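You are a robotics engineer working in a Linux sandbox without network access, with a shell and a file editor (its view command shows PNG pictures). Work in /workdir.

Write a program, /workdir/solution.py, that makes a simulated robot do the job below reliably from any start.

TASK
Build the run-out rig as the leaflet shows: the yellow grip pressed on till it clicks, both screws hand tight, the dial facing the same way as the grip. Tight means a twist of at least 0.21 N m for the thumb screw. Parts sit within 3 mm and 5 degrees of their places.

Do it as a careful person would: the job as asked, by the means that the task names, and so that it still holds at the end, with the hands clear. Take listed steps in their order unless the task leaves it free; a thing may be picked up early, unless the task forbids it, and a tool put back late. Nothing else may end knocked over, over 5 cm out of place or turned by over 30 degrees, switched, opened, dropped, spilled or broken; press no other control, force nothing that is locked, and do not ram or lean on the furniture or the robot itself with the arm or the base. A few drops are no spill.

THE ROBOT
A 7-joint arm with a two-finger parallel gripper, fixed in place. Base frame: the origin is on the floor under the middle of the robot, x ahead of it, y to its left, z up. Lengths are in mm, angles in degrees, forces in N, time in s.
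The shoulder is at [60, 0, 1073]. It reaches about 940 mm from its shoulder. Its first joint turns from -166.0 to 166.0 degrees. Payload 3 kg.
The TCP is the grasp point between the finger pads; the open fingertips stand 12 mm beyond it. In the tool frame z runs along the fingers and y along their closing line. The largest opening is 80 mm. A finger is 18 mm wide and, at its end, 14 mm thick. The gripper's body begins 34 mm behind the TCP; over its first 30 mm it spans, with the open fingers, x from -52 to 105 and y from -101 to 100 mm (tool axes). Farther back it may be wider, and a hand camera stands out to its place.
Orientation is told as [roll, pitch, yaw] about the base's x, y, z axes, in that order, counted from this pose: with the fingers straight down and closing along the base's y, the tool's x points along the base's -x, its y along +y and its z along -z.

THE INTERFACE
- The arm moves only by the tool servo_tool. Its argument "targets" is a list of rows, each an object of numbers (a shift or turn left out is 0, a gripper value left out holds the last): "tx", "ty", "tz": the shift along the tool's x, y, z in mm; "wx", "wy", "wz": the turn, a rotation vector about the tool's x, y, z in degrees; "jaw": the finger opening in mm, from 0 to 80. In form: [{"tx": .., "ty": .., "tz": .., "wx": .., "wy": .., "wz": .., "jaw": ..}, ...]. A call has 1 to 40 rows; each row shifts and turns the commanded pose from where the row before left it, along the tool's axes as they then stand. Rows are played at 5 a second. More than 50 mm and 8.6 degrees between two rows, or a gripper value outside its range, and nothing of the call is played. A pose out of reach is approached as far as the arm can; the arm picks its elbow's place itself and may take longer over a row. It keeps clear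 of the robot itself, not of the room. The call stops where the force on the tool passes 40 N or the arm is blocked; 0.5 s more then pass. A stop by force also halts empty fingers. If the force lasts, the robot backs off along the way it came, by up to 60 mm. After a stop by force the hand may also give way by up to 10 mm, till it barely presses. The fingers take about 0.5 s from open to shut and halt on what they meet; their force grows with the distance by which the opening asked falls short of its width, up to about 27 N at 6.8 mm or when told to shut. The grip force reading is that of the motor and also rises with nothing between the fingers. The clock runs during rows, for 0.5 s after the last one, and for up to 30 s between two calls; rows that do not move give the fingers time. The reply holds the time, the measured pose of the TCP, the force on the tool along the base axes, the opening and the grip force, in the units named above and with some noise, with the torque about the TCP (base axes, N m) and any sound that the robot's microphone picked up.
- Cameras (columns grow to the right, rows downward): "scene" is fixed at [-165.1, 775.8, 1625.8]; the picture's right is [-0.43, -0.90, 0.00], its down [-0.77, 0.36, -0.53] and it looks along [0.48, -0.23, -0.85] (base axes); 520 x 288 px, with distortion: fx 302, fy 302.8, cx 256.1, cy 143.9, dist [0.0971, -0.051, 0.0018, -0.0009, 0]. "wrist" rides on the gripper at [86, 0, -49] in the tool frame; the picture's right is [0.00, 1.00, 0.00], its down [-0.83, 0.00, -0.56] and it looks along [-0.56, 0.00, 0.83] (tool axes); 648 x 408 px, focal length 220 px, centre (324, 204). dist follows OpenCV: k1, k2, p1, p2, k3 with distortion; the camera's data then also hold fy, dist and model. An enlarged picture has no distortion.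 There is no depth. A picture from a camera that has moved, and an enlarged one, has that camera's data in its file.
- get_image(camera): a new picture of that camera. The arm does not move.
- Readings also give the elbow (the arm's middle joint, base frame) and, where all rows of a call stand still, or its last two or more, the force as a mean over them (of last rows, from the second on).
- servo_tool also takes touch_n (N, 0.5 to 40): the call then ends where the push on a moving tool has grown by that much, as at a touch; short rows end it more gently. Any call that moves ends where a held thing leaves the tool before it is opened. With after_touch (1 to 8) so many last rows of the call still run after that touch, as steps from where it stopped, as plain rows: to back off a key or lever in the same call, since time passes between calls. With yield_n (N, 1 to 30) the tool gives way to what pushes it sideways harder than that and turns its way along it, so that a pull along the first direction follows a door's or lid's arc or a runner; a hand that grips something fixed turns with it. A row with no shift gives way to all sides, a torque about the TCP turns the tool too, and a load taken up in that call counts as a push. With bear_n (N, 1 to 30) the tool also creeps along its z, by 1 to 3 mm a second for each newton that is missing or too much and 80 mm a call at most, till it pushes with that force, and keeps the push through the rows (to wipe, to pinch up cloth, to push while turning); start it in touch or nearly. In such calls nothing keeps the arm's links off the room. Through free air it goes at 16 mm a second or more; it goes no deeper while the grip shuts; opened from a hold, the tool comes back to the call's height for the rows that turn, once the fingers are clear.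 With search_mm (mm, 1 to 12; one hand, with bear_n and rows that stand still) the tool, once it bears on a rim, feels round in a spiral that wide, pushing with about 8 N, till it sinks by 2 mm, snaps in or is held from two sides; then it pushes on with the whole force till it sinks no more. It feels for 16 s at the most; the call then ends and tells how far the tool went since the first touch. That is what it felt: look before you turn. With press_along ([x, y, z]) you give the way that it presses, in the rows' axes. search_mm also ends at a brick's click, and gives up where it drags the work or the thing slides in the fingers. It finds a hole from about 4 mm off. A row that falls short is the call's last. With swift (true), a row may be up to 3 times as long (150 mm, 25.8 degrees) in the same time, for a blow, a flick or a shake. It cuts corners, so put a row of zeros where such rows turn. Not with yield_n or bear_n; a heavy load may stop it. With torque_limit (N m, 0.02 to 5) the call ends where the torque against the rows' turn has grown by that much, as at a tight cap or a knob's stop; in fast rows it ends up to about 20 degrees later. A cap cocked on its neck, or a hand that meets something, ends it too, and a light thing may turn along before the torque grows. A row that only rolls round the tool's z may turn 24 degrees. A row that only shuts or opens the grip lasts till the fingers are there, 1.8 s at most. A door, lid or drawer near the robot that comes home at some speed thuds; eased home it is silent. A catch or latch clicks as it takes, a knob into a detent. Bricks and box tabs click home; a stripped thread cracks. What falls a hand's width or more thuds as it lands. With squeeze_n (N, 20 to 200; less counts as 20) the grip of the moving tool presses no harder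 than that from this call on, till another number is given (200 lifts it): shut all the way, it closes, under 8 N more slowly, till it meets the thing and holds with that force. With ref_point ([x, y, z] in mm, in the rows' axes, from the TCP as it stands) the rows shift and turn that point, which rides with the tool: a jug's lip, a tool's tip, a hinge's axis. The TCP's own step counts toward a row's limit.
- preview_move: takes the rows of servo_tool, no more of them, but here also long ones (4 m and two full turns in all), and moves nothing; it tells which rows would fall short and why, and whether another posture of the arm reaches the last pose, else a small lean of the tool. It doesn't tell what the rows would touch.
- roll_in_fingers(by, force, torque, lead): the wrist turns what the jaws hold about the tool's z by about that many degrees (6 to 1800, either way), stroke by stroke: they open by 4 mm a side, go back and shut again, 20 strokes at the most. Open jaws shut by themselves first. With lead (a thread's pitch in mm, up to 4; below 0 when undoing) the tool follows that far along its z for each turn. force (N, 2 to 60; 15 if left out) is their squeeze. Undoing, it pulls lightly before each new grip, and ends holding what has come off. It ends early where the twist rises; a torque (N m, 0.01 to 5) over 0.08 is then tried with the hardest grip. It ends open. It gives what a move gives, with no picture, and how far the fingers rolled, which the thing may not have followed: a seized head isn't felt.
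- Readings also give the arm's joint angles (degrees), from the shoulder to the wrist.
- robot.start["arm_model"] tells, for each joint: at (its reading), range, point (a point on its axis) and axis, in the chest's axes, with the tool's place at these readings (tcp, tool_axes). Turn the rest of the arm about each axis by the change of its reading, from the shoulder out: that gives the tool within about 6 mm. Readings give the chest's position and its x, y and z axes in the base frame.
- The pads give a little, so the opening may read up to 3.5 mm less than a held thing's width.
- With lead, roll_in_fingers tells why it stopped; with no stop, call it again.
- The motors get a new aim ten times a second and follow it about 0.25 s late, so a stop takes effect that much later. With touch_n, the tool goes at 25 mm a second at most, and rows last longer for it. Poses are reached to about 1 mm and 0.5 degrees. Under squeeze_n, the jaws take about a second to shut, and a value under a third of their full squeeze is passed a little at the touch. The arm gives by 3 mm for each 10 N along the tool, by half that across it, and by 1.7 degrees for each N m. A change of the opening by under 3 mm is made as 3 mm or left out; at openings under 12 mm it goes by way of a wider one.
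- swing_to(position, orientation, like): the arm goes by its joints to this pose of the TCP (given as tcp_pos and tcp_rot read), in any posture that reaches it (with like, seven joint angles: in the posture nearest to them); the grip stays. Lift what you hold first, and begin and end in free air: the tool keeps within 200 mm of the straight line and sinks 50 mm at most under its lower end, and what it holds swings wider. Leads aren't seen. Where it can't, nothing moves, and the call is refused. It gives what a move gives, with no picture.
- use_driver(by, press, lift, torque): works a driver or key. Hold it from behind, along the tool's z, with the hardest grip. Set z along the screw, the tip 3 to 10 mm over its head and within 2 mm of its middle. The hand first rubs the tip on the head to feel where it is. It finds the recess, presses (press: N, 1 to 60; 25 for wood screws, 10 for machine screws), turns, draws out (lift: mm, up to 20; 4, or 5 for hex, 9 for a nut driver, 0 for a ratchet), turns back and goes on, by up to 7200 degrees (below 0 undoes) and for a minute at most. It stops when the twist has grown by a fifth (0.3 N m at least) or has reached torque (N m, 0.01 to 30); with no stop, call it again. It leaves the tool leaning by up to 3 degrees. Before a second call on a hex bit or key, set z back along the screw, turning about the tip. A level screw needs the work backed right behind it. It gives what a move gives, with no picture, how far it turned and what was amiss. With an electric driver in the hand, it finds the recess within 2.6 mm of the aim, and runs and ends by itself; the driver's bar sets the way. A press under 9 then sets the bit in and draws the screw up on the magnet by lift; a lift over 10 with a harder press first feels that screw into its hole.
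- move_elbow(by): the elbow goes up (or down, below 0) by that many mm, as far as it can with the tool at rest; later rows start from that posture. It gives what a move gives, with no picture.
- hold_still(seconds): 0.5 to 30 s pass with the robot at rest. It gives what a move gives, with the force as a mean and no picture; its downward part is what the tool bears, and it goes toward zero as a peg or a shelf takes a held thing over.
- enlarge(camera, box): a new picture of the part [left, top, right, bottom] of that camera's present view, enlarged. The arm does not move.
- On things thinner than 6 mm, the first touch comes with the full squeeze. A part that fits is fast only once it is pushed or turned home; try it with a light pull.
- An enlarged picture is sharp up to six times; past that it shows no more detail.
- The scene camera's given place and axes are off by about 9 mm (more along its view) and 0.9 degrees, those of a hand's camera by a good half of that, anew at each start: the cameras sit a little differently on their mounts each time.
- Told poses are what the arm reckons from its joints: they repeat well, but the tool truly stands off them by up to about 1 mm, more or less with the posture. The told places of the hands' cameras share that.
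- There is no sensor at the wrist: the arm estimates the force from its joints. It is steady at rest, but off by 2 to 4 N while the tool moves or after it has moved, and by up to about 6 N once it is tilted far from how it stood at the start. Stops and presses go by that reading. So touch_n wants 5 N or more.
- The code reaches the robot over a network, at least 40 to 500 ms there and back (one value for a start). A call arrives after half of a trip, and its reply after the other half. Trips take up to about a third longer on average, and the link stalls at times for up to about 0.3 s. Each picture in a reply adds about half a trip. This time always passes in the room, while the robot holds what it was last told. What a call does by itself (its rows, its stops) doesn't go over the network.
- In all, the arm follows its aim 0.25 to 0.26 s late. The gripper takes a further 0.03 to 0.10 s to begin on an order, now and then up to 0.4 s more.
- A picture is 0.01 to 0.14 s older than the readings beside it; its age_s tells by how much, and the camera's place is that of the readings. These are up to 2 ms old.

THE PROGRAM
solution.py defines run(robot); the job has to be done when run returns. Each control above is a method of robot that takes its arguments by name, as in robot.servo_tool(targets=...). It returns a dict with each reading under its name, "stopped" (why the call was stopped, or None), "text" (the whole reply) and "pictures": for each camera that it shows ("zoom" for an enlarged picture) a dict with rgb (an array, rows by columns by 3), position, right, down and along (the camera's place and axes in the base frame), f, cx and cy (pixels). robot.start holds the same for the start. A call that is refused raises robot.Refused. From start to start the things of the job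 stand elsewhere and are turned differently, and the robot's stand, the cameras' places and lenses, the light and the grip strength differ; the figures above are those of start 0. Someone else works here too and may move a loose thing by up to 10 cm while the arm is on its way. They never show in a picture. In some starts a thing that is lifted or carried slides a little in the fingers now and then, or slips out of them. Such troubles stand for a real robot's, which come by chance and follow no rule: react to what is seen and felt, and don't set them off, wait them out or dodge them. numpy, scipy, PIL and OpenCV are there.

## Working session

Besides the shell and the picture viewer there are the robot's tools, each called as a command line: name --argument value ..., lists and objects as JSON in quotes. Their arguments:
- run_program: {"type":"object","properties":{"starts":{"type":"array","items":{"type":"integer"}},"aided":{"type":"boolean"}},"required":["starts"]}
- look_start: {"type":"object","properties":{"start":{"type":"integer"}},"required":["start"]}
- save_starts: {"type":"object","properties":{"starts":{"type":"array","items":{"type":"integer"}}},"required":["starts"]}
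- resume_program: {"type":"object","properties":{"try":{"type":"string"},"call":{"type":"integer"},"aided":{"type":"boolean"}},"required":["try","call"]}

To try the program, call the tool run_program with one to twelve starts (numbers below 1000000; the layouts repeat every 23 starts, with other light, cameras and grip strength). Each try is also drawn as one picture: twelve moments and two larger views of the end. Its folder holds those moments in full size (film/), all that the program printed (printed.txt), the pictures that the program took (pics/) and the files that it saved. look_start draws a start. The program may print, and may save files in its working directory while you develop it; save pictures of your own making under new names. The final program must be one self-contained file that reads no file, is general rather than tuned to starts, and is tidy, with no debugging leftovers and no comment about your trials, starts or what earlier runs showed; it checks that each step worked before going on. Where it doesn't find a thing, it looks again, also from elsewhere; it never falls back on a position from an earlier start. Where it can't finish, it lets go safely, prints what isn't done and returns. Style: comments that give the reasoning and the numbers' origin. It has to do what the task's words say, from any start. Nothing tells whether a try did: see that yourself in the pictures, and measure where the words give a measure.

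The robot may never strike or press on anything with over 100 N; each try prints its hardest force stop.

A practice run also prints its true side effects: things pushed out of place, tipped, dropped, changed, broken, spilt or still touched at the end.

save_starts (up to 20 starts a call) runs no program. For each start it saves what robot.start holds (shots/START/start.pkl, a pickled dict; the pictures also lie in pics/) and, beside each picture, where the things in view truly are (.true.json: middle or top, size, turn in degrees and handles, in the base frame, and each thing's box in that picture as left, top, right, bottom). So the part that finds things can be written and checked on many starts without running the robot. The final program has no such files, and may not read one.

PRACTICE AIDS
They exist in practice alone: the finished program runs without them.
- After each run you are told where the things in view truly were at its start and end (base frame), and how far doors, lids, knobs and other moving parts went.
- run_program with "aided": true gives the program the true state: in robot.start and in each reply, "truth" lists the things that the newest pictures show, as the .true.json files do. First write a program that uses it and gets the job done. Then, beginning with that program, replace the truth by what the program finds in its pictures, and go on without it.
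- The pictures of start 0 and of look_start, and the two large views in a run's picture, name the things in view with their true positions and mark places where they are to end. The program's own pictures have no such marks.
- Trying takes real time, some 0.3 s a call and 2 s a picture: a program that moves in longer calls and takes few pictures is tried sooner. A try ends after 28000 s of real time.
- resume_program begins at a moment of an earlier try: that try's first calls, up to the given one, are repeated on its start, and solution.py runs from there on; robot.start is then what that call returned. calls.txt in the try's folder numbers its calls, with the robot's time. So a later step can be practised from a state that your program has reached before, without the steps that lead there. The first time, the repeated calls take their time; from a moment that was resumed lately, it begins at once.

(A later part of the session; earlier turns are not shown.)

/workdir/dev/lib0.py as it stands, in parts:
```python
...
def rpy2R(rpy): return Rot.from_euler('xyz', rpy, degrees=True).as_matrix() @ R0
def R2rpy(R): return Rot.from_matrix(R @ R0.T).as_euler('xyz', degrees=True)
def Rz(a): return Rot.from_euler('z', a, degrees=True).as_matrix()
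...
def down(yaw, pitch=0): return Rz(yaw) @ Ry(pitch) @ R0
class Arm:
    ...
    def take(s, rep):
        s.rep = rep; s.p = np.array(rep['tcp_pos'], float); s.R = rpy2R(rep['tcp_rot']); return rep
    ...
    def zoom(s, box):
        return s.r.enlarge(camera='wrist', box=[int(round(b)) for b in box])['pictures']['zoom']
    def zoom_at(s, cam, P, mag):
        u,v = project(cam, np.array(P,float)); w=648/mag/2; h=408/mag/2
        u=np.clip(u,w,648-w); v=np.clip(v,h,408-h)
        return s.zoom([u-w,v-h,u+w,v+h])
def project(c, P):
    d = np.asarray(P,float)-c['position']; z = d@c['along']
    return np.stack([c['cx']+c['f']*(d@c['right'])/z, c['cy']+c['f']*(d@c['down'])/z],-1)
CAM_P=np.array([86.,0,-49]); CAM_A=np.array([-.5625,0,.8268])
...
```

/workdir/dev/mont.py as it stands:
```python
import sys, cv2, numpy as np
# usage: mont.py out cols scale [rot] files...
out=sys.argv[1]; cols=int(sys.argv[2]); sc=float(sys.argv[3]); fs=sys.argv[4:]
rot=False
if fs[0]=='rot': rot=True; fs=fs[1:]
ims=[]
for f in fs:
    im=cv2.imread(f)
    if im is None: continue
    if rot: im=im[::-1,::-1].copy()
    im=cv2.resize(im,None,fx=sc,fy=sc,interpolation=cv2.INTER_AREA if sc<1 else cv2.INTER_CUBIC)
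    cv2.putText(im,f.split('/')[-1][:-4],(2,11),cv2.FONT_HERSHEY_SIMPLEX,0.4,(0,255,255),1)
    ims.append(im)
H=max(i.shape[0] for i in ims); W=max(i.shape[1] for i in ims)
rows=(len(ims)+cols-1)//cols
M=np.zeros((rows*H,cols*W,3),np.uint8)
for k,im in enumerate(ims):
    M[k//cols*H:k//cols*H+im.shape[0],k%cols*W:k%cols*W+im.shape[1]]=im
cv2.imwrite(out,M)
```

run_program --starts '[14]'

```text
start 14: the program ran to its end; ended at 26 s after 23 calls; force stops 0; side effects: none; picture: runs/007_start14/film.png
truly, at the start (base frame, mm): rig base middle [573.0, 415.0, 754.0], turned 44.0 degrees; vee block middle [186.0, 446.0, 756.0], turned -148.0 degrees; vee block middle [445.0, 486.0, 756.0], turned 113.0 degrees; end stop middle [105.0, 520.0, 759.0], turned 105.0 degrees; test bar middle [380.0, 656.0, 818.0], turned -42.0 degrees; bridge pillar middle [478.0, 267.0, 769.0], turned 40.0 degrees; bridge pillar middle [249.0, 649.0, 769.0], turned -33.0 degrees; gauge bridge middle [519.0, 239.0, 746.0], turned -163.0 degrees; brass bush middle [170.0, 614.0, 751.0], turned -165.0 degrees; dial gauge middle [772.0, 339.0, 750.0], turned 86.0 degrees; turning grip middle [82.0, 610.0, 749.0], turned 56.0 degrees; thumb screw middle [837.0, 181.0, 749.0], turned 70.0 degrees; thumb screw middle [669.0, 178.0, 749.0], turned -56.0 degrees; dial block middle [717.0, 283.0, 761.0], turned -43.0 degrees; pillar block middle [435.0, 605.0, 755.0], turned -42.0 degrees
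truly, at the end (base frame, mm): rig base middle [573.0, 415.0, 754.0], turned 44.0 degrees; vee block middle [186.0, 446.0, 756.0], turned -148.0 degrees; vee block middle [445.0, 486.0, 756.0], turned 113.0 degrees; end stop middle [105.0, 520.0, 759.0], turned 105.0 degrees; test bar middle [380.0, 656.0, 818.0], turned -42.0 degrees; bridge pillar middle [249.0, 649.0, 769.0], turned -33.0 degrees; brass bush middle [170.0, 614.0, 751.0], turned -165.0 degrees; dial gauge middle [772.0, 339.0, 750.0], turned 86.0 degrees; turning grip middle [82.0, 610.0, 749.0], turned 56.0 degrees; thumb screw middle [837.0, 181.0, 749.0], turned 70.0 degrees; pillar block middle [435.0, 605.0, 755.0], turned -42.0 degrees
[ 125.424  473.1   1007.528]
0 clock: 2.3
tcp_pos: [90.3, 494.8, 950.6]
tcp_rot: [35.9, 0.0, 58.4]
force: [-1.1, -0.7, -1.6]
torque: [0.3, 0.22, -0.07]
width: 80.0
grasp_force: 0.1
joint angles: [66.6, -0.2, 13.5, 141.7, 58.5, 39.8, -25.2]
elbow: [74.1, 79.9, 1389.1]
chest position: [0.1, -0.1, 1073.0]
chest axes: [[1.0, 0.0001, 0.0], [-0.0001, 1.0, 0.0], [0.0, 0.0, 1.0]]
1 clock: 5.4
tcp_pos: [90.8, 494.8, 950.7]
tcp_rot: [0.0, -36.0, 148.2]
force: [-0.6, 0.6, -1.6]
torque: [0.1, 0.08, -0.13]
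width: 80.0
grasp_force: 0.1
joint angles: [65.2, -0.2, 14.9, 141.7, 58.8, 39.7, -115.4]
elbow: [74.1, 79.9, 1389.1]
chest position: [0.1, -0.1, 1073.0]
chest axes: [[1.0, 0.0, 0.0], [0.0, 1.0, 0.0], [0.0, 0.0, 1.0]]
2 clock: 8.4
tcp_pos: [90.8, 494.7, 950.8]
tcp_rot: [-35.9, -0.1, -121.5]
force: [-1.0, 0.2, -2.1]
torque: [0.07, 0.2, -0.3]
width: 80.0
grasp_force: 0.0
joint angles: [63.9, -0.2, 16.1, 141.6, 58.3, 40.0, -205.1]
elbow: [74.1, 79.9, 1389.1]
chest position: [0.1, -0.1, 1073.0]
chest axes: [[1.0, 0.0, 0.0], [0.0, 1.0, 0.0], [0.0, 0.0, 1.0]]
3 clock: 15.8
tcp_pos: [90.7, 494.7, 950.7]
tcp_rot: [-0.2, 35.9, -31.7]
force: [0.0, 0.5, -0.9]
torque: [-0.11, 0.36, -0.15]
width: 80.0
grasp_force: 0.0
joint angles: [59.8, -0.2, 20.2, 141.6, 58.3, 40.0, 64.9]
elbow: [74.1, 79.9, 1389.1]
chest position: [0.1, -0.1, 1073.0]
chest axes: [[1.0, 0.0, 0.0], [0.0, 1.0, 0.0], [0.0, 0.0, 1.0]]
jaw 30 30.2 0.0 [ 90.7 494.7 950.8] [0.0, 0.5, -0.9] None
jaw 0 0.0 23.6 [ 90.7 494.7 950.8] [0.0, 0.6, -1.0] None
[ 90.7 494.7 950.8] [-0.1, 35.9, -31.6]
[ 90.7 494.7 950.8] [-0.1, 35.9, -31.6]
[ 90.7 494.7 950.8] [-0.1, 35.9, -31.6]
[ 90.7 494.7 950.8] [-0.1, 35.9, -31.6]
[ 90.7 494.7 950.8] [-0.1, 35.9, -31.6]
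[ 89.9 495.1 951.4] [-0.1, 35.9, -31.6]
[ 90.1 495.  951.3] [-0.1, 35.9, -31.7]
[ 89.5 495.4 952.2] [-0.1, 35.9, -31.6]
[ 89.5 495.4 952.1] [-0.1, 35.9, -31.6]
{'stopped': None, 'text': 'would fall short: row 2, 3 (row 2: joint 7 at its end (1 is at the shoulder); short by 0.0 mm and 104.0 degrees; another posture of the arm reaches the last pose)', 'would fall short': 'row 2, 3 (row 2: joint 7 at its end (1 is at the shoulder); short by 0.0 mm and 104.0 degrees; another posture of the arm reaches the last pose)', 'pictures': {}}
```

```bash
cd /workdir; cat > /tmp/ov.py <<'EOF'
import sys,json,glob,cv2,numpy as np
sys.path.insert(0,'/workdir/dev')
from lib0 import *
fs=sorted(glob.glob('runs/007_start14/pics/*_zoom.png'))
poses=[([90.3,494.8,950.6],[35.9,0,58.4]),([90.8,494.8,950.7],[0,-36,148.2]),([90.8,494.7,950.8],[-35.9,-.1,-121.5]),([90.7,494.7,950.7],[-.2,35.9,-31.7])]
for k,(f,(p,r)) in enumerate(zip(fs,poses)):
    c={a:np.array(b) for a,b in json.load(open(f[:-3]+'json')).items()}
    im=cv2.resize(cv2.imread(f),None,fx=1.8,fy=1.8,interpolation=cv2.INTER_CUBIC)
    R=rpy2R(r); ax=0 if k%2==0 else 1
    for z in range(-200,21,20):
        for x in range(-120,121,20):
            q=np.zeros(3); q[ax]=x; q[2]=z
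            u,v=(project(c,p+R@q)+.5)*1.8
            cv2.circle(im,(int(u),int(v)),3 if x==0 or z==0 else 1,(0,0,255),-1)
    cv2.imwrite(f'/tmp/h{k}.png',im)
EOF
python3 /tmp/ov.py; python3 dev/mont.py pics/m.png 2 1 /tmp/h?.png; python3 dev/mont.py pics/m2.png 3 1 $(ls runs/007_start14/pics/*_wrist.png | tail -3)
```

```text
(no output)
```

View /workdir/pics/m.png

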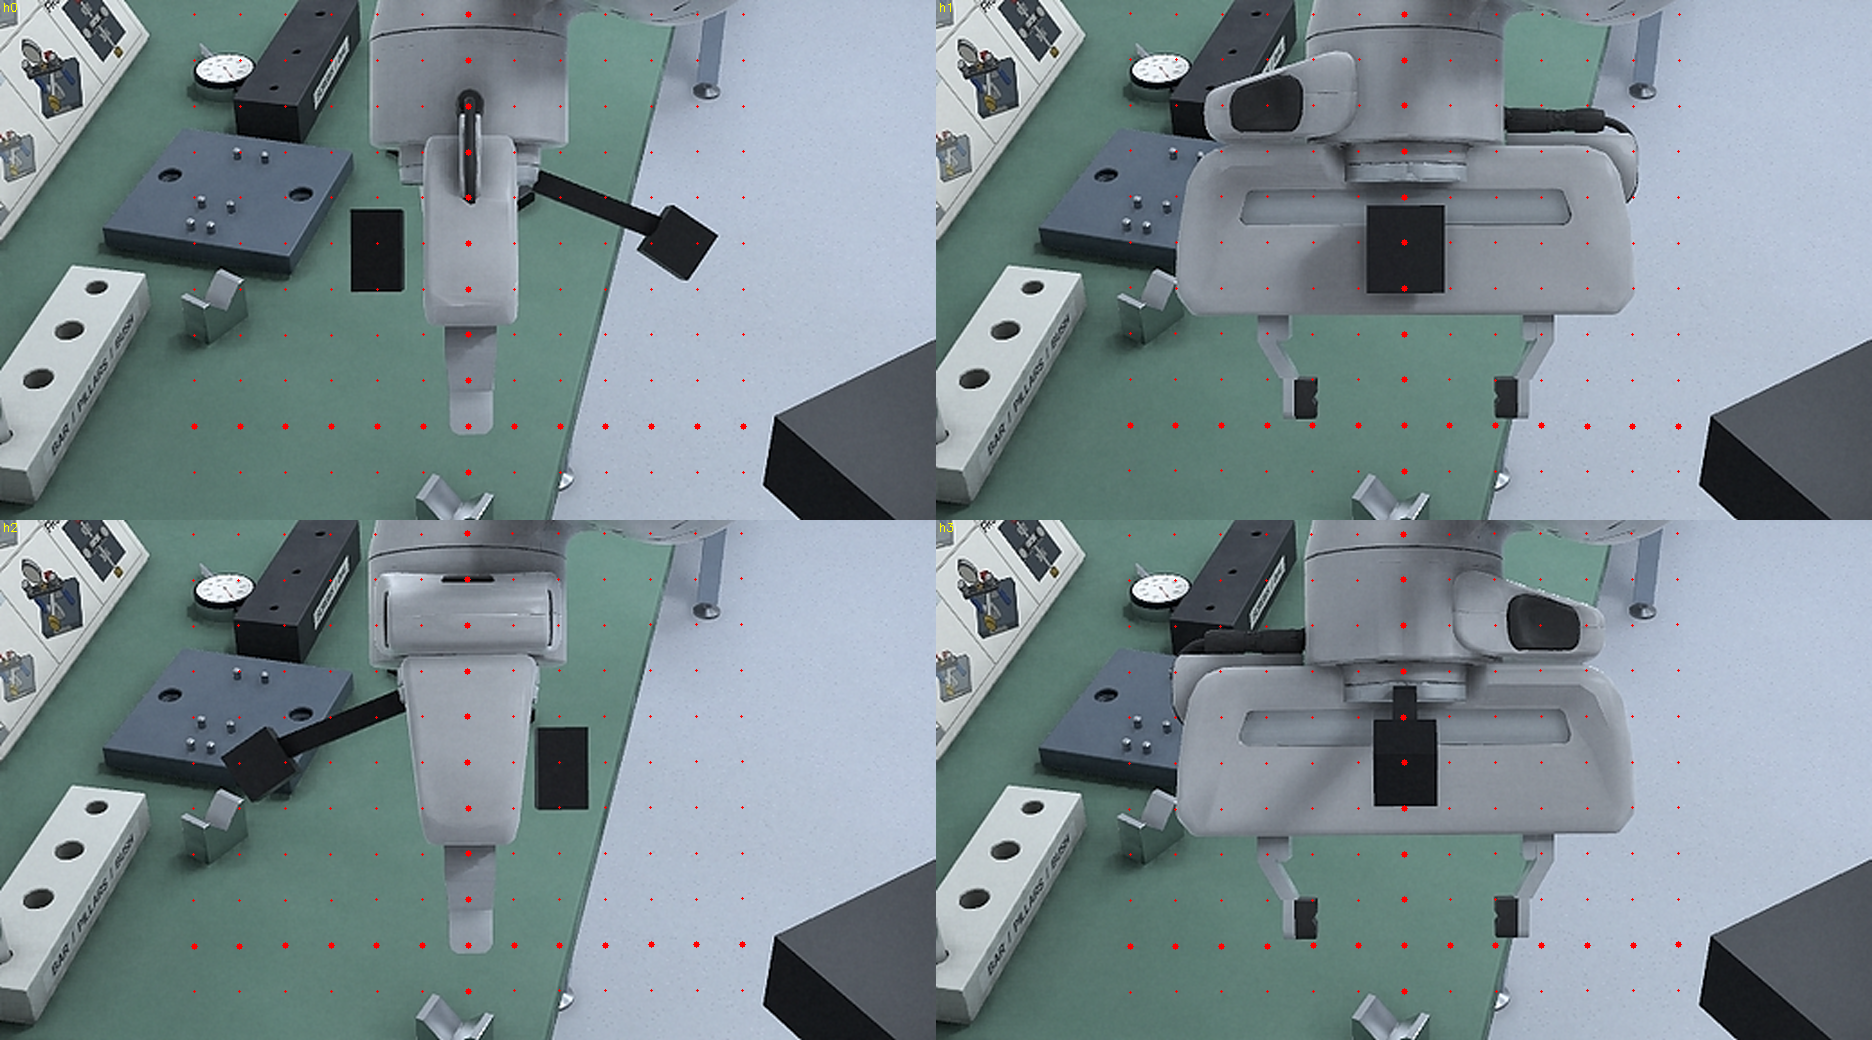

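View /workdir/pics/m2.png

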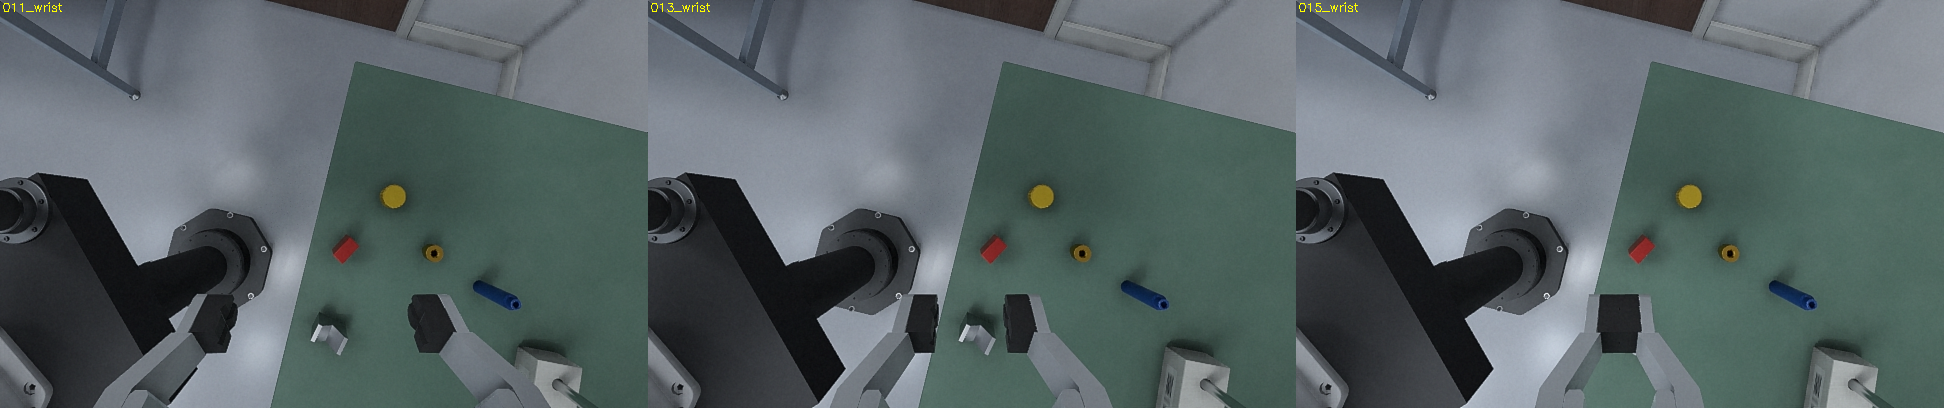

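```bash
cd /workdir
cat dev/lib0.py > solution.py; cat >> solution.py <<'EOF'
import time, json
def run(robot):
    a=Arm(robot)
    t0=time.time()
    T=robot.start['truth']
    T=T if isinstance(T,list) else sum([v['things'] if isinstance(v,dict) else v for v in T.values()],[])
    json.dump(T,open('truth0.json','w'))
    def swing(p,R):
        try: a.take(robot.swing_to(position=[float(x) for x in p],orientation=[float(x) for x in R2rpy(R)])); return True
        except robot.Refused as e: print('refused',e); return False
    S=np.array([60,0,0.])
    az=[np.degrees(np.arctan2(t['centre'][1],t['centre'][0]-60)) for t in T]
    c=(min(az)+max(az))/2
    for k in (-2,-1,0,1,2):
        z=c+k*21
        R=down(z,12); cam=S+Rz(z)@np.array([500,0,1180.])
        swing(cam-R@CAM_P,R); a.zoom([108,0,540,272])
    t1=time.time()
    b=[t for t in T if t['name']=='rig base'][0]; P=np.array(b['centre'])+[0,0,4.]
    z=np.degrees(np.arctan2(P[1],P[0]-60))
    u=Rz(z)@np.array([1.,0,0])
    for yaw,pitch,off,h in ((-90,0,0,172),(0,0,0,172),(90,0,0,172),(180,0,0,172),(0,0,90,260),(0,-20,170,200)):
        R=down(z+yaw,pitch)
        if swing(P+[0,0,h]-u*(off+10),R):
            cam=dict(position=a.p+a.R@CAM_P,along=a.R@CAM_A,right=a.R[:,1],down=a.R@np.array([-.8268,0,-.5625]),f=220.3,cx=324,cy=204)
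            a.zoom_at(cam,P,np.linalg.norm(cam['position']-P)/125)
    print('t',round(t1-t0),round(time.time()-t1),a.rep['clock'])
EOF
```

```text
(no output)
```

run_program --starts '[3,9]' --aided true

```text
start 3: the program ran to its end; ended at 39 s after 22 calls; force stops 0; side effects: none; picture: runs/008_start3/film.png
truly, at the start (base frame, mm): rig base middle [474.0, 87.0, 754.0], turned 1.0 degrees; vee block middle [386.0, -58.0, 756.0], turned -37.0 degrees; vee block middle [323.0, 303.0, 756.0], turned 165.0 degrees; end stop middle [649.0, 323.0, 759.0], turned -169.0 degrees; test bar middle [566.0, 369.0, 818.0], turned -102.0 degrees; bridge pillar middle [404.0, 462.0, 769.0], turned -79.0 degrees; bridge pillar middle [464.0, 351.0, 769.0], turned 158.0 degrees; gauge bridge middle [390.0, -117.0, 746.0], turned -6.0 degrees; brass bush middle [419.0, 380.0, 751.0], turned -49.0 degrees; dial gauge middle [663.0, -232.0, 750.0], turned 69.0 degrees; turning grip middle [348.0, 96.0, 749.0], turned -168.0 degrees; thumb screw middle [606.0, 32.0, 749.0], turned 159.0 degrees; thumb screw middle [625.0, -279.0, 749.0], turned -127.0 degrees; dial block middle [537.0, -215.0, 761.0], turned -90.0 degrees; leaflet middle [800.0, 97.0, 873.0], turned -95.0 degrees; pillar block middle [551.0, 295.0, 755.0], turned -102.0 degrees
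truly, at the end (base frame, mm): rig base middle [474.0, 87.0, 754.0], turned 1.0 degrees; vee block middle [386.0, -58.0, 756.0], turned -37.0 degrees; vee block middle [323.0, 303.0, 756.0], turned 165.0 degrees; end stop middle [649.0, 323.0, 759.0], turned -169.0 degrees; test bar middle [566.0, 369.0, 818.0], turned -102.0 degrees; bridge pillar middle [404.0, 462.0, 769.0], turned -79.0 degrees; bridge pillar middle [464.0, 351.0, 769.0], turned 158.0 degrees; gauge bridge middle [390.0, -117.0, 746.0], turned -6.0 degrees; brass bush middle [419.0, 380.0, 751.0], turned -49.0 degrees; dial gauge middle [663.0, -232.0, 750.0], turned 69.0 degrees; turning grip middle [348.0, 96.0, 749.0], turned -168.0 degrees; thumb screw middle [606.0, 32.0, 749.0], turned 159.0 degrees; thumb screw middle [625.0, -279.0, 749.0], turned -127.0 degrees; pillar block middle [551.0, 295.0, 755.0], turned -102.0 degrees; dial block middle [537.0, -215.0, 761.0], turned -90.0 degrees
t 10 19 38.3

start 9: the program ran to its end; ended at 27 s after 22 calls; force stops 0; side effects: none; picture: runs/008_start9/film.png
truly, at the start (base frame, mm): rig base middle [444.0, 554.0, 754.0], turned 31.0 degrees; vee block middle [78.0, 685.0, 756.0], turned -25.0 degrees; vee block middle [140.0, 522.0, 756.0], turned 80.0 degrees; end stop middle [191.0, 560.0, 759.0], turned 155.0 degrees; test bar middle [192.0, 735.0, 818.0], turned -28.0 degrees; bridge pillar middle [265.0, 432.0, 769.0], turned -80.0 degrees; bridge pillar middle [322.0, 475.0, 749.0], turned -161.0 degrees; gauge bridge middle [357.0, 377.0, 746.0], turned 120.0 degrees; brass bush middle [411.0, 711.0, 751.0], turned 179.0 degrees; dial gauge middle [505.0, 301.0, 750.0], turned -126.0 degrees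; turning grip middle [-48.0, 683.0, 749.0], turned -6.0 degrees; thumb screw middle [453.0, 198.0, 749.0], turned 85.0 degrees; thumb screw middle [695.0, 375.0, 749.0], turned -56.0 degrees; dial block middle [602.0, 369.0, 761.0], turned -45.0 degrees
truly, at the end (base frame, mm): rig base middle [444.0, 554.0, 754.0], turned 31.0 degrees; vee block middle [78.0, 685.0, 756.0], turned -25.0 degrees; vee block middle [140.0, 522.0, 756.0], turned 80.0 degrees; end stop middle [191.0, 560.0, 759.0], turned 155.0 degrees; test bar middle [192.0, 735.0, 818.0], turned -28.0 degrees; bridge pillar middle [265.0, 432.0, 769.0], turned -80.0 degrees; bridge pillar middle [322.0, 475.0, 749.0], turned -161.0 degrees; gauge bridge middle [357.0, 377.0, 746.0], turned 120.0 degrees; brass bush middle [411.0, 711.0, 751.0], turned 179.0 degrees; dial gauge middle [505.0, 301.0, 750.0], turned -126.0 degrees; turning grip middle [-48.0, 683.0, 749.0], turned -6.0 degrees; thumb screw middle [453.0, 198.0, 749.0], turned 85.0 degrees; thumb screw middle [695.0, 375.0, 749.0], turned -56.0 degrees; dial block middle [602.0, 369.0, 761.0], turned -45.0 degrees; pillar block middle [258.0, 700.0, 755.0], turned -28.0 degrees
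t 8 15 26.8
```

```bash
cd /workdir; ls runs/ runs/*9/
```

```text
runs/:
002_start1
003_start0
004_start3
005_start3
007_start14
008_start3
008_start9

runs/008_start9/:
calls.txt
film
film.png
pics
printed.txt
solution.py
truth0.json
```

```bash
cd /workdir; python3 dev/mont.py pics/m.png 3 1 $(ls runs/008_start9/pics/*_zoom.png | sed -n '2,4p;6,11p')
```

```text
(no output)
```

View /workdir/pics/m.png

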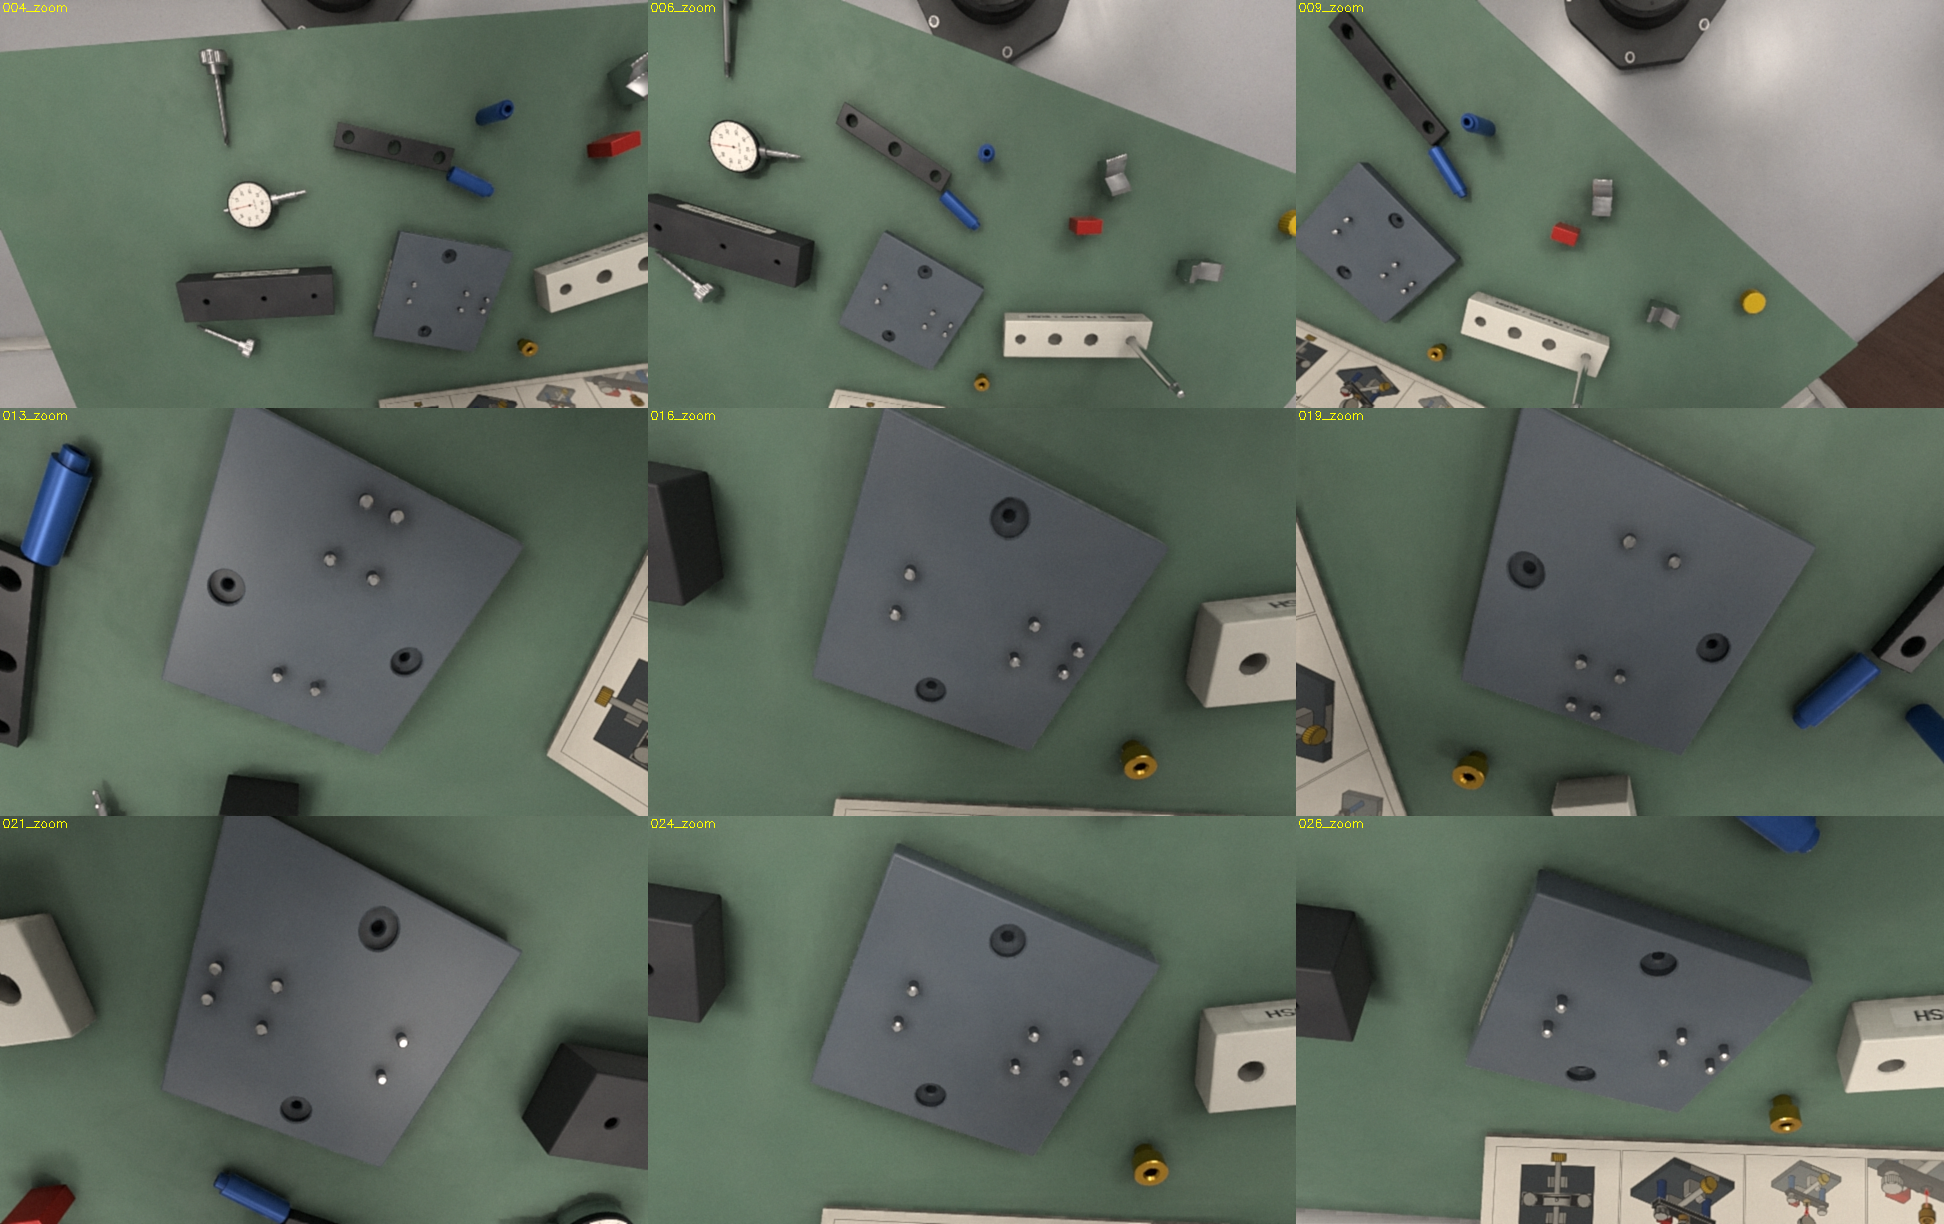

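```bash
mkdir -p /workdir/src; cd /workdir; cat > src/a_geom.py <<'EOF'
"""Builds the run-out rig in the leaflet's order.

Every part is found with the wrist camera by fitting its edge model to pictures, is
measured again in the fingers, and is checked in its seat before the next one is fetched.
Poses are 4x4 matrices in the robot's base frame; lengths are in mm, angles in degrees.
"""
import itertools

import cv2
import numpy as np
from scipy.optimize import least_squares
from scipy.spatial.transform import Rotation

X, Y, Z = np.eye(3)


# ---------------------------------------------------------------- geometry

def unit(v):
    v = np.asarray(v, float)
    return v / np.maximum(np.linalg.norm(v, axis=-1, keepdims=True), 1e-9)


def shift(x=0.0, y=0.0, z=0.0):
    T = np.eye(4)
    T[:3, 3] = x, y, z
    return T


def turn(axis, degrees):
    T = np.eye(4)
    T[:3, :3] = cv2.Rodrigues(np.radians(degrees) * np.asarray(axis, float))[0]
    return T


def frame(x, y, z, origin=(0, 0, 0)):
    T = np.eye(4)
    T[:3] = np.stack([x, y, z, origin], 1)
    return T


def inv(T):
    out = np.eye(4)
    out[:3, :3] = T[:3, :3].T
    out[:3, 3] = -T[:3, :3].T @ T[:3, 3]
    return out


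def carry(T, points):
    return np.asarray(points, float) @ T[:3, :3].T + T[:3, 3]


def rotvec(T):
    return Rotation.from_matrix(T[:3, :3]).as_rotvec(degrees=True)


def from_six(d):
    """The pose that is shifted by d[:3] and turned by the rotation vector d[3:]."""
    return shift(*d[:3]) @ turn(d[3:], 1.0)


def to_six(T):
    return np.r_[T[:3, 3], rotvec(T)]


def about(point, T):
    """The motion T, carried out about a point instead of the origin."""
    return shift(*point) @ T @ shift(*-np.asarray(point, float))


def angle(a, b):
    return np.degrees(np.arccos(np.clip(unit(a) @ unit(b), -1, 1)))


def heading(v):
    return np.degrees(np.arctan2(v[1], v[0]))


def swing_onto(a, b):
    """The least turn that lays direction a on direction b."""
    axis = np.cross(a, b)
    if np.linalg.norm(axis) < 1e-9:
        axis = np.cross(a, X if abs(a[0]) < 0.9 else Y)
    return turn(unit(axis), angle(a, b))


def between(A, B, s):
    """The pose a fraction s of the straight way from A to B."""
    T = A @ turn(rotvec(inv(A) @ B), s)
    T[:3, 3] = (1 - s) * A[:3, 3] + s * B[:3, 3]
    return T
EOF
cat > src/b_shape.py <<'EOF'


# ---------------------------------------------------------------- part models

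class Shape:
    """A rigid thing: sharp edges and round outlines to fit, convex solids to hide and to hit."""

    def __init__(self, name):
        self.name = name
        self.points, self.tangents = np.zeros((0, 3)), np.zeros((0, 3))
        self.rods = []      # (middle of one end, middle of the other, radius)
        self.solids = []    # (outward normals, offsets, corners)

    def _add(self, points, tangents, at):
        self.points = np.vstack([self.points, carry(at, points)])
        self.tangents = np.vstack([self.tangents, tangents @ at[:3, :3].T])

    def line(self, a, b, at=np.eye(4), gap=1.5):
        a, b = np.array(a, float), np.array(b, float)
        n = max(2, int(np.linalg.norm(b - a) / gap))
        s = (np.arange(n)[:, None] + 1) / (n + 1)
        self._add(a + s * (b - a), np.tile(unit(b - a), (n, 1)), at)
        return self

    def ring(self, radius, z, at=np.eye(4), gap=1.5):
        a = np.linspace(0, 2 * np.pi, max(12, int(2 * np.pi * radius / gap)), endpoint=False)
        c, s = np.cos(a), np.sin(a)
        self._add(np.c_[radius * c, radius * s, z + 0 * a], np.c_[-s, c, 0 * a], at)
        return self

    def solid(self, outline, z0, z1, at=np.eye(4)):
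        """A convex prism over an anticlockwise outline."""
        p = np.array(outline, float)
        side = unit((np.roll(p, -1, 0) - p) @ [[0, -1], [1, 0]])
        normals = np.vstack([np.c_[side, 0 * side[:, 0]], -Z, Z]) @ at[:3, :3].T
        offsets = np.r_[(side * p).sum(1), -z0, z1] + normals @ at[:3, 3]
        corners = np.vstack([np.c_[p, np.full(len(p), z)] for z in (z0, z1)])
        self.solids.append((normals, offsets, carry(at, corners)))
        return self

    def wire(self, outline, z0, z1, at=np.eye(4), gap=1.5):
        """The edges of a prism."""
        for a, b in zip(outline, outline[1:] + outline[:1]):
            self.line((*a, z0), (*b, z0), at, gap).line((*a, z1), (*b, z1), at, gap)
            self.line((*a, z0), (*a, z1), at, gap)
        return self

    def box(self, x, y, z0, z1, at=np.eye(4), gap=1.5):
        outline = [(x / 2, y / 2), (-x / 2, y / 2), (-x / 2, -y / 2), (x / 2, -y / 2)]
        return self.solid(outline, z0, z1, at).wire(outline, z0, z1, at, gap)

    def rod(self, radius, z0, z1, at=np.eye(4), rims=(0, 0), gap=1.5):
        """A cylinder; rims gives each end's chamfer, or None where no edge shows."""
        a = np.linspace(0, 2 * np.pi, 16, endpoint=False)
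        lo, hi = (0 if c is None else c for c in rims)
        self.solid(radius * np.c_[np.cos(a), np.sin(a)], z0, z1, at)
        self.rods.append((carry(at, Z * (z0 + lo)), carry(at, Z * (z1 - hi)), radius))
        for chamfer, z, inward in ((rims[0], z0, 1), (rims[1], z1, -1)):
            if chamfer is not None:
                self.ring(radius, z + inward * chamfer, at, gap)
            if chamfer:
                self.ring(radius - chamfer, z, at, gap)
        return self

    @property
    def corners(self):
        return np.vstack([s[2] for s in self.solids])

    @property
    def middle(self):
        return (self.corners.min(0) + self.corners.max(0)) / 2

    @property
    def radius(self):
        return np.linalg.norm(self.corners - self.middle, axis=1).max()

    def hides(self, points, eye, grow):
        """Which points are out of sight from eye (both in this shape's frame)."""
        hidden = np.zeros(len(points), bool)
        for normals, offsets, _ in self.solids:
            depth = offsets + grow - points @ normals.T
            rate = (eye - points) @ normals.T
            rate[np.abs(rate) < 1e-9] = 1e-9
            t = depth / rate
            enter = np.where(rate < 0, t, 0).max(1)
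            leave = np.where(rate > 0, t, 1).min(1)
            hidden |= enter < leave
        return hidden

    def edges_from(self, eye):
        """Points and tangents of the edges and outlines seen from eye (in this shape's frame)."""
        points, tangents = [self.points], [self.tangents]
        for a, b, radius in self.rods:
            axis = unit(b - a)
            out = (eye - a) - axis * ((eye - a) @ axis)
            k = radius / max(np.linalg.norm(out), 1e-6)
            if k < 0.9:
                n = max(2, int(np.linalg.norm(b - a) / 1.5))
                along = a + (np.arange(n)[:, None] + 1) / (n + 1) * (b - a)
                for sign in (1, -1):
                    touch = k * unit(out) + sign * np.sqrt(1 - k * k) * np.cross(axis, unit(out))
                    points.append(along + radius * touch)
                    tangents.append(np.tile(axis, (n, 1)))
        points, tangents = np.vstack(points), np.vstack(tangents)
        seen = ~self.hides(points, eye, -0.25)
        return points[seen], tangents[seen]
EOF
cat > src/d_view.py <<'EOF'


# ---------------------------------------------------------------- pictures and model fitting

class View:
    """One picture with its camera; blockers are (shape, pose) pairs that may hide things in it."""

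    def __init__(self, picture, mount_fix=np.eye(4), blockers=()):
        self.rgb = np.asarray(picture["rgb"], np.uint8)
        axes = np.stack([picture["right"], picture["down"], picture["along"]], 1)
        self.told = frame(*Rotation.from_matrix(axes).as_matrix().T, picture["position"])
        self.pose = self.told @ mount_fix
        self.f = float(picture["f"])
        self.centre = np.array([picture["cx"], picture["cy"]], float) - 0.5
        self.size = np.array(self.rgb.shape[1::-1])
        self.blockers = list(blockers)
        # Logarithms make contrast independent of the light; the two colour channels keep the
        # edges of steel that mirrors the table's brightness.
        r, g, b = cv2.split(np.log(cv2.GaussianBlur(self.rgb.astype(np.float32), (0, 0), 0.9) + 16))
        self.tones = cv2.merge([(r + g + b) / 3, 1.5 * (g - (r + b) / 2), r - b])

    @property
    def eye(self):
        return self.pose[:3, 3]

    def project(self, points):
        p = carry(inv(self.pose), points)
        return self.centre + self.f * p[..., :2] / np.maximum(p[..., 2:], 1.0)

    def on_level(self, pixels, z):
        """Where the rays through these pixels meet the level plane at height z."""
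        p = (np.asarray(pixels, float) - self.centre) / self.f
        ray = np.concatenate([p, np.ones_like(p[..., :1])], -1) @ self.pose[:3, :3].T
        return self.eye + ray * (z - self.eye[2]) / np.minimum(ray[..., 2:], -1e-3)

    def inside(self, pixels, margin=2):
        return ((pixels >= margin) & (pixels < self.size - 1 - margin)).all(-1)

    def unhidden(self, points, blockers=()):
        seen = self.inside(self.project(points))
        for shape, T in [*self.blockers, *blockers]:
            back = inv(T)
            seen &= ~shape.hides(carry(back, points), carry(back, self.eye), 0.8)
        return seen

    def edges(self, shape, T, blockers=()):
        """The shape's visible edge points at pose T, their pixels and their normals in the picture."""
        points, tangents = shape.edges_from(carry(inv(T), self.eye))
        points, tangents = carry(T, points), tangents @ T[:3, :3].T
        pixels = self.project(points)
        along = self.project(points + 0.1 * tangents) - pixels
        scale = self.f / np.linalg.norm(points - self.eye, axis=1)
        keep = self.unhidden(points, blockers) & (np.linalg.norm(along, axis=1) > 0.025 * scale)
        return points[keep], pixels[keep], unit(along[keep]) @ [[0, 1], [-1, 0]]

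    def steps(self, pixels, normals, reach):
        """Offset along each normal of the likeliest edge within reach pixels, and its contrast."""
        k = np.arange(-int(reach) - 3, int(reach) + 4)
        profile = 0
        for side in (-1.5, 0, 1.5):
            at = (pixels + side * normals @ [[0, 1], [-1, 0]])[:, None] + k[:, None] * normals[:, None]
            profile = profile + cv2.remap(self.tones, at.astype(np.float32), None, cv2.INTER_LINEAR,
                                          borderMode=cv2.BORDER_REPLICATE) / 3
        slope = np.linalg.norm(profile[:, 2:] - profile[:, :-2], axis=2) / 2
        left, here, right, k = slope[:, :-2], slope[:, 1:-1], slope[:, 2:], k[2:-2]
        merit = np.where((here >= left) & (here > right), here / (here + 0.03), 0)
        best = (merit * np.exp(-(k / reach) ** 2)).argmax(1)
        i = np.arange(len(best)), best
        bend = np.minimum(left[i] - 2 * here[i] + right[i], -1e-6)
        return k[best] + np.clip((left[i] - right[i]) / (2 * bend), -1, 1), here[i] * (merit[i] > 0)


class Fit:
    """A fitted pose; support is the share of the visible model edges that the pictures show."""

    def __init__(self, pose, support, count, information):
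        self.pose, self.support, self.count, self.information = pose, support, count, information


def fit(shape, T, views, doubt, reach=3.0, blockers=(), axes=np.eye(4), pivot=None, start=None):
    """Fits the shape's edges to the views, from up to reach mm off.

    doubt holds the standard deviations of T: three shifts along and three turns about the
    given axes, at the pivot (the shape's middle if none is given).
    """
    pivot = carry(T, shape.middle) if pivot is None else pivot
    local = frame(*axes[:3, :3].T, pivot)
    d = np.zeros(6) if start is None else to_six(inv(local) @ start @ inv(T) @ local)
    prior = np.diag(1 / np.square(np.asarray(doubt, float)))
    now, information, hits, count = T, prior, 0, 0
    for span in np.geomspace(reach, min(reach, 0.4), 8):
        moved = local @ from_six(d)
        now = moved @ inv(local) @ T
        rows, gaps, weights, widths, hits, count = [], [], [], [], 0, 0
        for view in views:
            points, pixels, normals = view.edges(shape, now, blockers)
            if len(points) < 6:
                continue
            p = carry(inv(view.pose), points)
            scale = view.f / p[:, 2]                        # pixels per mm
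            window = max(2.5, span * np.median(scale))
            offset, contrast = view.steps(pixels, normals, window)
            push = np.c_[normals, -(normals * p[:, :2]).sum(1) / p[:, 2]]
            push = push @ view.pose[:3, :3].T @ local[:3, :3]
            lever = (points - moved[:3, 3]) @ local[:3, :3]
            rows.append(np.c_[push, np.radians(np.cross(lever, push))])
            gaps.append(offset / scale)
            # Neighbouring samples share their errors (bevels, highlights), so each one counts
            # as good to only 0.6 mm and a pixel.
            clear = np.clip((contrast - 0.006) / 0.012, 0, 1)
            weights.append(clear / (0.36 + 1 / scale ** 2))
            widths.append(window / scale)
            hits += (clear * (np.abs(offset) < np.maximum(1.5, 0.5 * scale))).sum()
            count += len(points)
        if not rows:
            break
        J, gap, weight, width = (np.concatenate(a) for a in (rows, gaps, weights, widths))
        step = np.zeros(6)
        for _ in range(4):
            w = weight / (1 + ((gap - J @ step) / (0.4 * width)) ** 2) ** 2
            information = J.T @ (J * w[:, None]) + prior
            step = np.linalg.solve(information, J.T @ (w * gap) - prior @ d)
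        d = d + step
        now = local @ from_six(d) @ inv(local) @ T
    return Fit(now, hits / max(count, 1), count, information)
EOF
cat > src/c_parts.py <<'EOF'


TABLE = 740.0
PLATE = 20.0
POST_X, POST_Y = 55.0, -5.0
VEE_Y = (32.0, -40.0)
STOP_Y = 61.0
UPRIGHT_XZ = frame(X, Z, -Y)

def make_base():
    s = Shape("base").box(150, 150, 0, PLATE, gap=3)
    for x in (-POST_X, POST_X):
        s.ring(9.3, PLATE, shift(x, POST_Y))
    for x, y in [(10, VEE_Y[0]), (10, VEE_Y[1]), (7, STOP_Y)]:
        for side in (1, -1):
            s.rod(2.5, PLATE, PLATE + 9, shift(side * x, y), rims=(0, None))
    return s
BASE = make_base()
EOF
cat > dev/tools.py <<'EOF'
import glob, json, os, sys, pickle
for _f in sorted(glob.glob('/workdir/src/[a-y]_*.py')): exec(compile(open(_f).read(), _f, 'exec'))
np.set_printoptions(precision=2, suppress=True, linewidth=170)
def load(f, fix=np.eye(4)):
    c={a:(np.array(b) if isinstance(b,list) else b) for a,b in json.load(open(f[:-3]+'json')).items()}
    c['rgb']=cv2.imread(f)[:,:,::-1]; v=View(c,fix); v.file=f; return v
def pics(run, kind='zoom'): return sorted(glob.glob(f'/workdir/runs/{run}/pics/*_{kind}.png'))
def overlay(view, items, k=2, crop=None):
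    im=cv2.resize(view.rgb[:,:,::-1],None,fx=k,fy=k,interpolation=cv2.INTER_CUBIC)
    for shape,T in items:
        _,px,_=view.edges(shape,T)
        for u,v in (px+.5)*k-.5: cv2.circle(im,(int(round(u*16)),int(round(v*16))),14,(255,0,255),-1,cv2.LINE_AA,4)
    return im
def sheet(ims, cols, out='/workdir/pics/m.png'):
    H=max(i.shape[0] for i in ims); W=max(i.shape[1] for i in ims); rows=(len(ims)+cols-1)//cols
    M=np.zeros((rows*H,cols*W,3),np.uint8)
    for k,im in enumerate(ims): M[k//cols*H:k//cols*H+im.shape[0],k%cols*W:k%cols*W+im.shape[1]]=im
    cv2.imwrite(out,M)
def rectify(view, T, x0,x1,y0,y1, k=10, grid=5):
    xs=x0+(np.arange(int((x1-x0)*k))+.5)/k; ys=y1-(np.arange(int((y1-y0)*k))+.5)/k
    P=np.stack([*np.meshgrid(xs,ys),np.zeros((len(ys),len(xs)))],-1)
    im=cv2.remap(view.rgb[:,:,::-1].copy(),view.project(carry(T,P)).astype(np.float32),None,cv2.INTER_CUBIC)
    if grid:
        for x in np.arange(np.ceil(x0/grid)*grid,x1,grid):
            for y in np.arange(np.ceil(y0/grid)*grid,y1,grid):
                cv2.circle(im,(int((x-x0)*k),int((y1-y)*k)),2 if x==0 or y==0 else 1,(255,0,255),-1)
            if x%(2*grid)==0: cv2.putText(im,f'{x:.0f}',(int((x-x0)*k)-6,10),0,.35,(0,255,255),1)
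        for y in np.arange(np.ceil(y0/grid)*grid,y1,grid):
            if y%(2*grid)==0: cv2.putText(im,f'{y:.0f}',(0,int((y1-y)*k)+4),0,.35,(0,255,255),1)
    return im
def truth(run): 
    d={}
    for t in json.load(open(f'/workdir/runs/{run}/truth0.json')): d[(t['name'],tuple(t['centre']))]=t
    return list(d.values())
EOF
cat > /tmp/t1.py <<'EOF'
exec(open('/workdir/dev/tools.py').read())
for s in range(0,18,3):
    p=pickle.load(open(f'/workdir/shots/{s}/start.pkl','rb'))
    v=View(p['pictures']['wrist']); 
    T=frame(*(Rotation.from_euler('xyz',p['tcp_rot'],degrees=True).as_matrix()@np.diag([-1,1,-1])).T,p['tcp_pos'])
    print(to_six(inv(T)@v.told), v.f)
for run in ('008_start3','008_start9'):
    b=[t for t in truth(run) if t['name']=='rig base'][0]
    T=shift(*b['centre'][:2],TABLE)@turn(Z,b['yaw'])
    ims=[]
    for f in pics(run)[5:]:
        v=load(f); r=fit(BASE,T,[v],[10,10,10,1,1,3],reach=10); r=fit(BASE,r.pose,[v],[10,10,10,1,1,3],reach=2)
        print(to_six(r.pose),round(r.support,2),r.count)
        ims.append(rectify(v,r.pose@shift(z=PLATE),-80,80,-80,80,k=6))
    if run=='008_start3': sheet([ims[1],ims[4]],2)
EOF
python3 /tmp/t1.py
```

```text
[ 85.8    0.5  -48.2  -26.8  -26.82  87.04] 220.3
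[ 86.28   0.55 -48.35 -26.88 -26.86  87.07] 220.3
[ 85.3   -0.22 -48.2  -26.78 -26.85  87.06] 220.3
[ 85.8   -0.45 -48.4  -26.71 -26.83  87.13] 220.3
[ 85.4    0.1  -48.2  -26.83 -26.73  87.1 ] 220.3
[ 86.    -0.9  -48.3  -26.86 -26.72  87.11] 220.3
[468.42  84.54 737.75  -2.39   0.26   0.99] 0.6 421
[476.68  78.95 739.29  -0.18  -0.29   1.04] 0.85 457
[482.17  91.18 739.26   0.64  -0.53   0.98] 0.82 434
[470.11  92.54 739.47   0.58   0.66   0.93] 0.52 456
[476.88  77.58 739.53  -0.37  -0.27   0.98] 0.76 455
[476.37  78.04 740.89  -0.29  -0.3    0.78] 0.83 456
[446.69 552.48 740.06  -0.26  -0.17  31.67] 0.89 431
[444.53 556.81 739.78   0.43   0.14  31.67] 0.88 448
[440.63 554.84 740.41   0.13   0.21  31.59] 0.79 442
[442.2  550.98 739.51  -0.3    0.54  31.6 ] 0.81 388
[444.65 557.1  739.46   0.27   0.12  31.7 ] 0.79 513
[444.42 557.28 739.86   0.05  -0.09  31.75] 0.86 512
```

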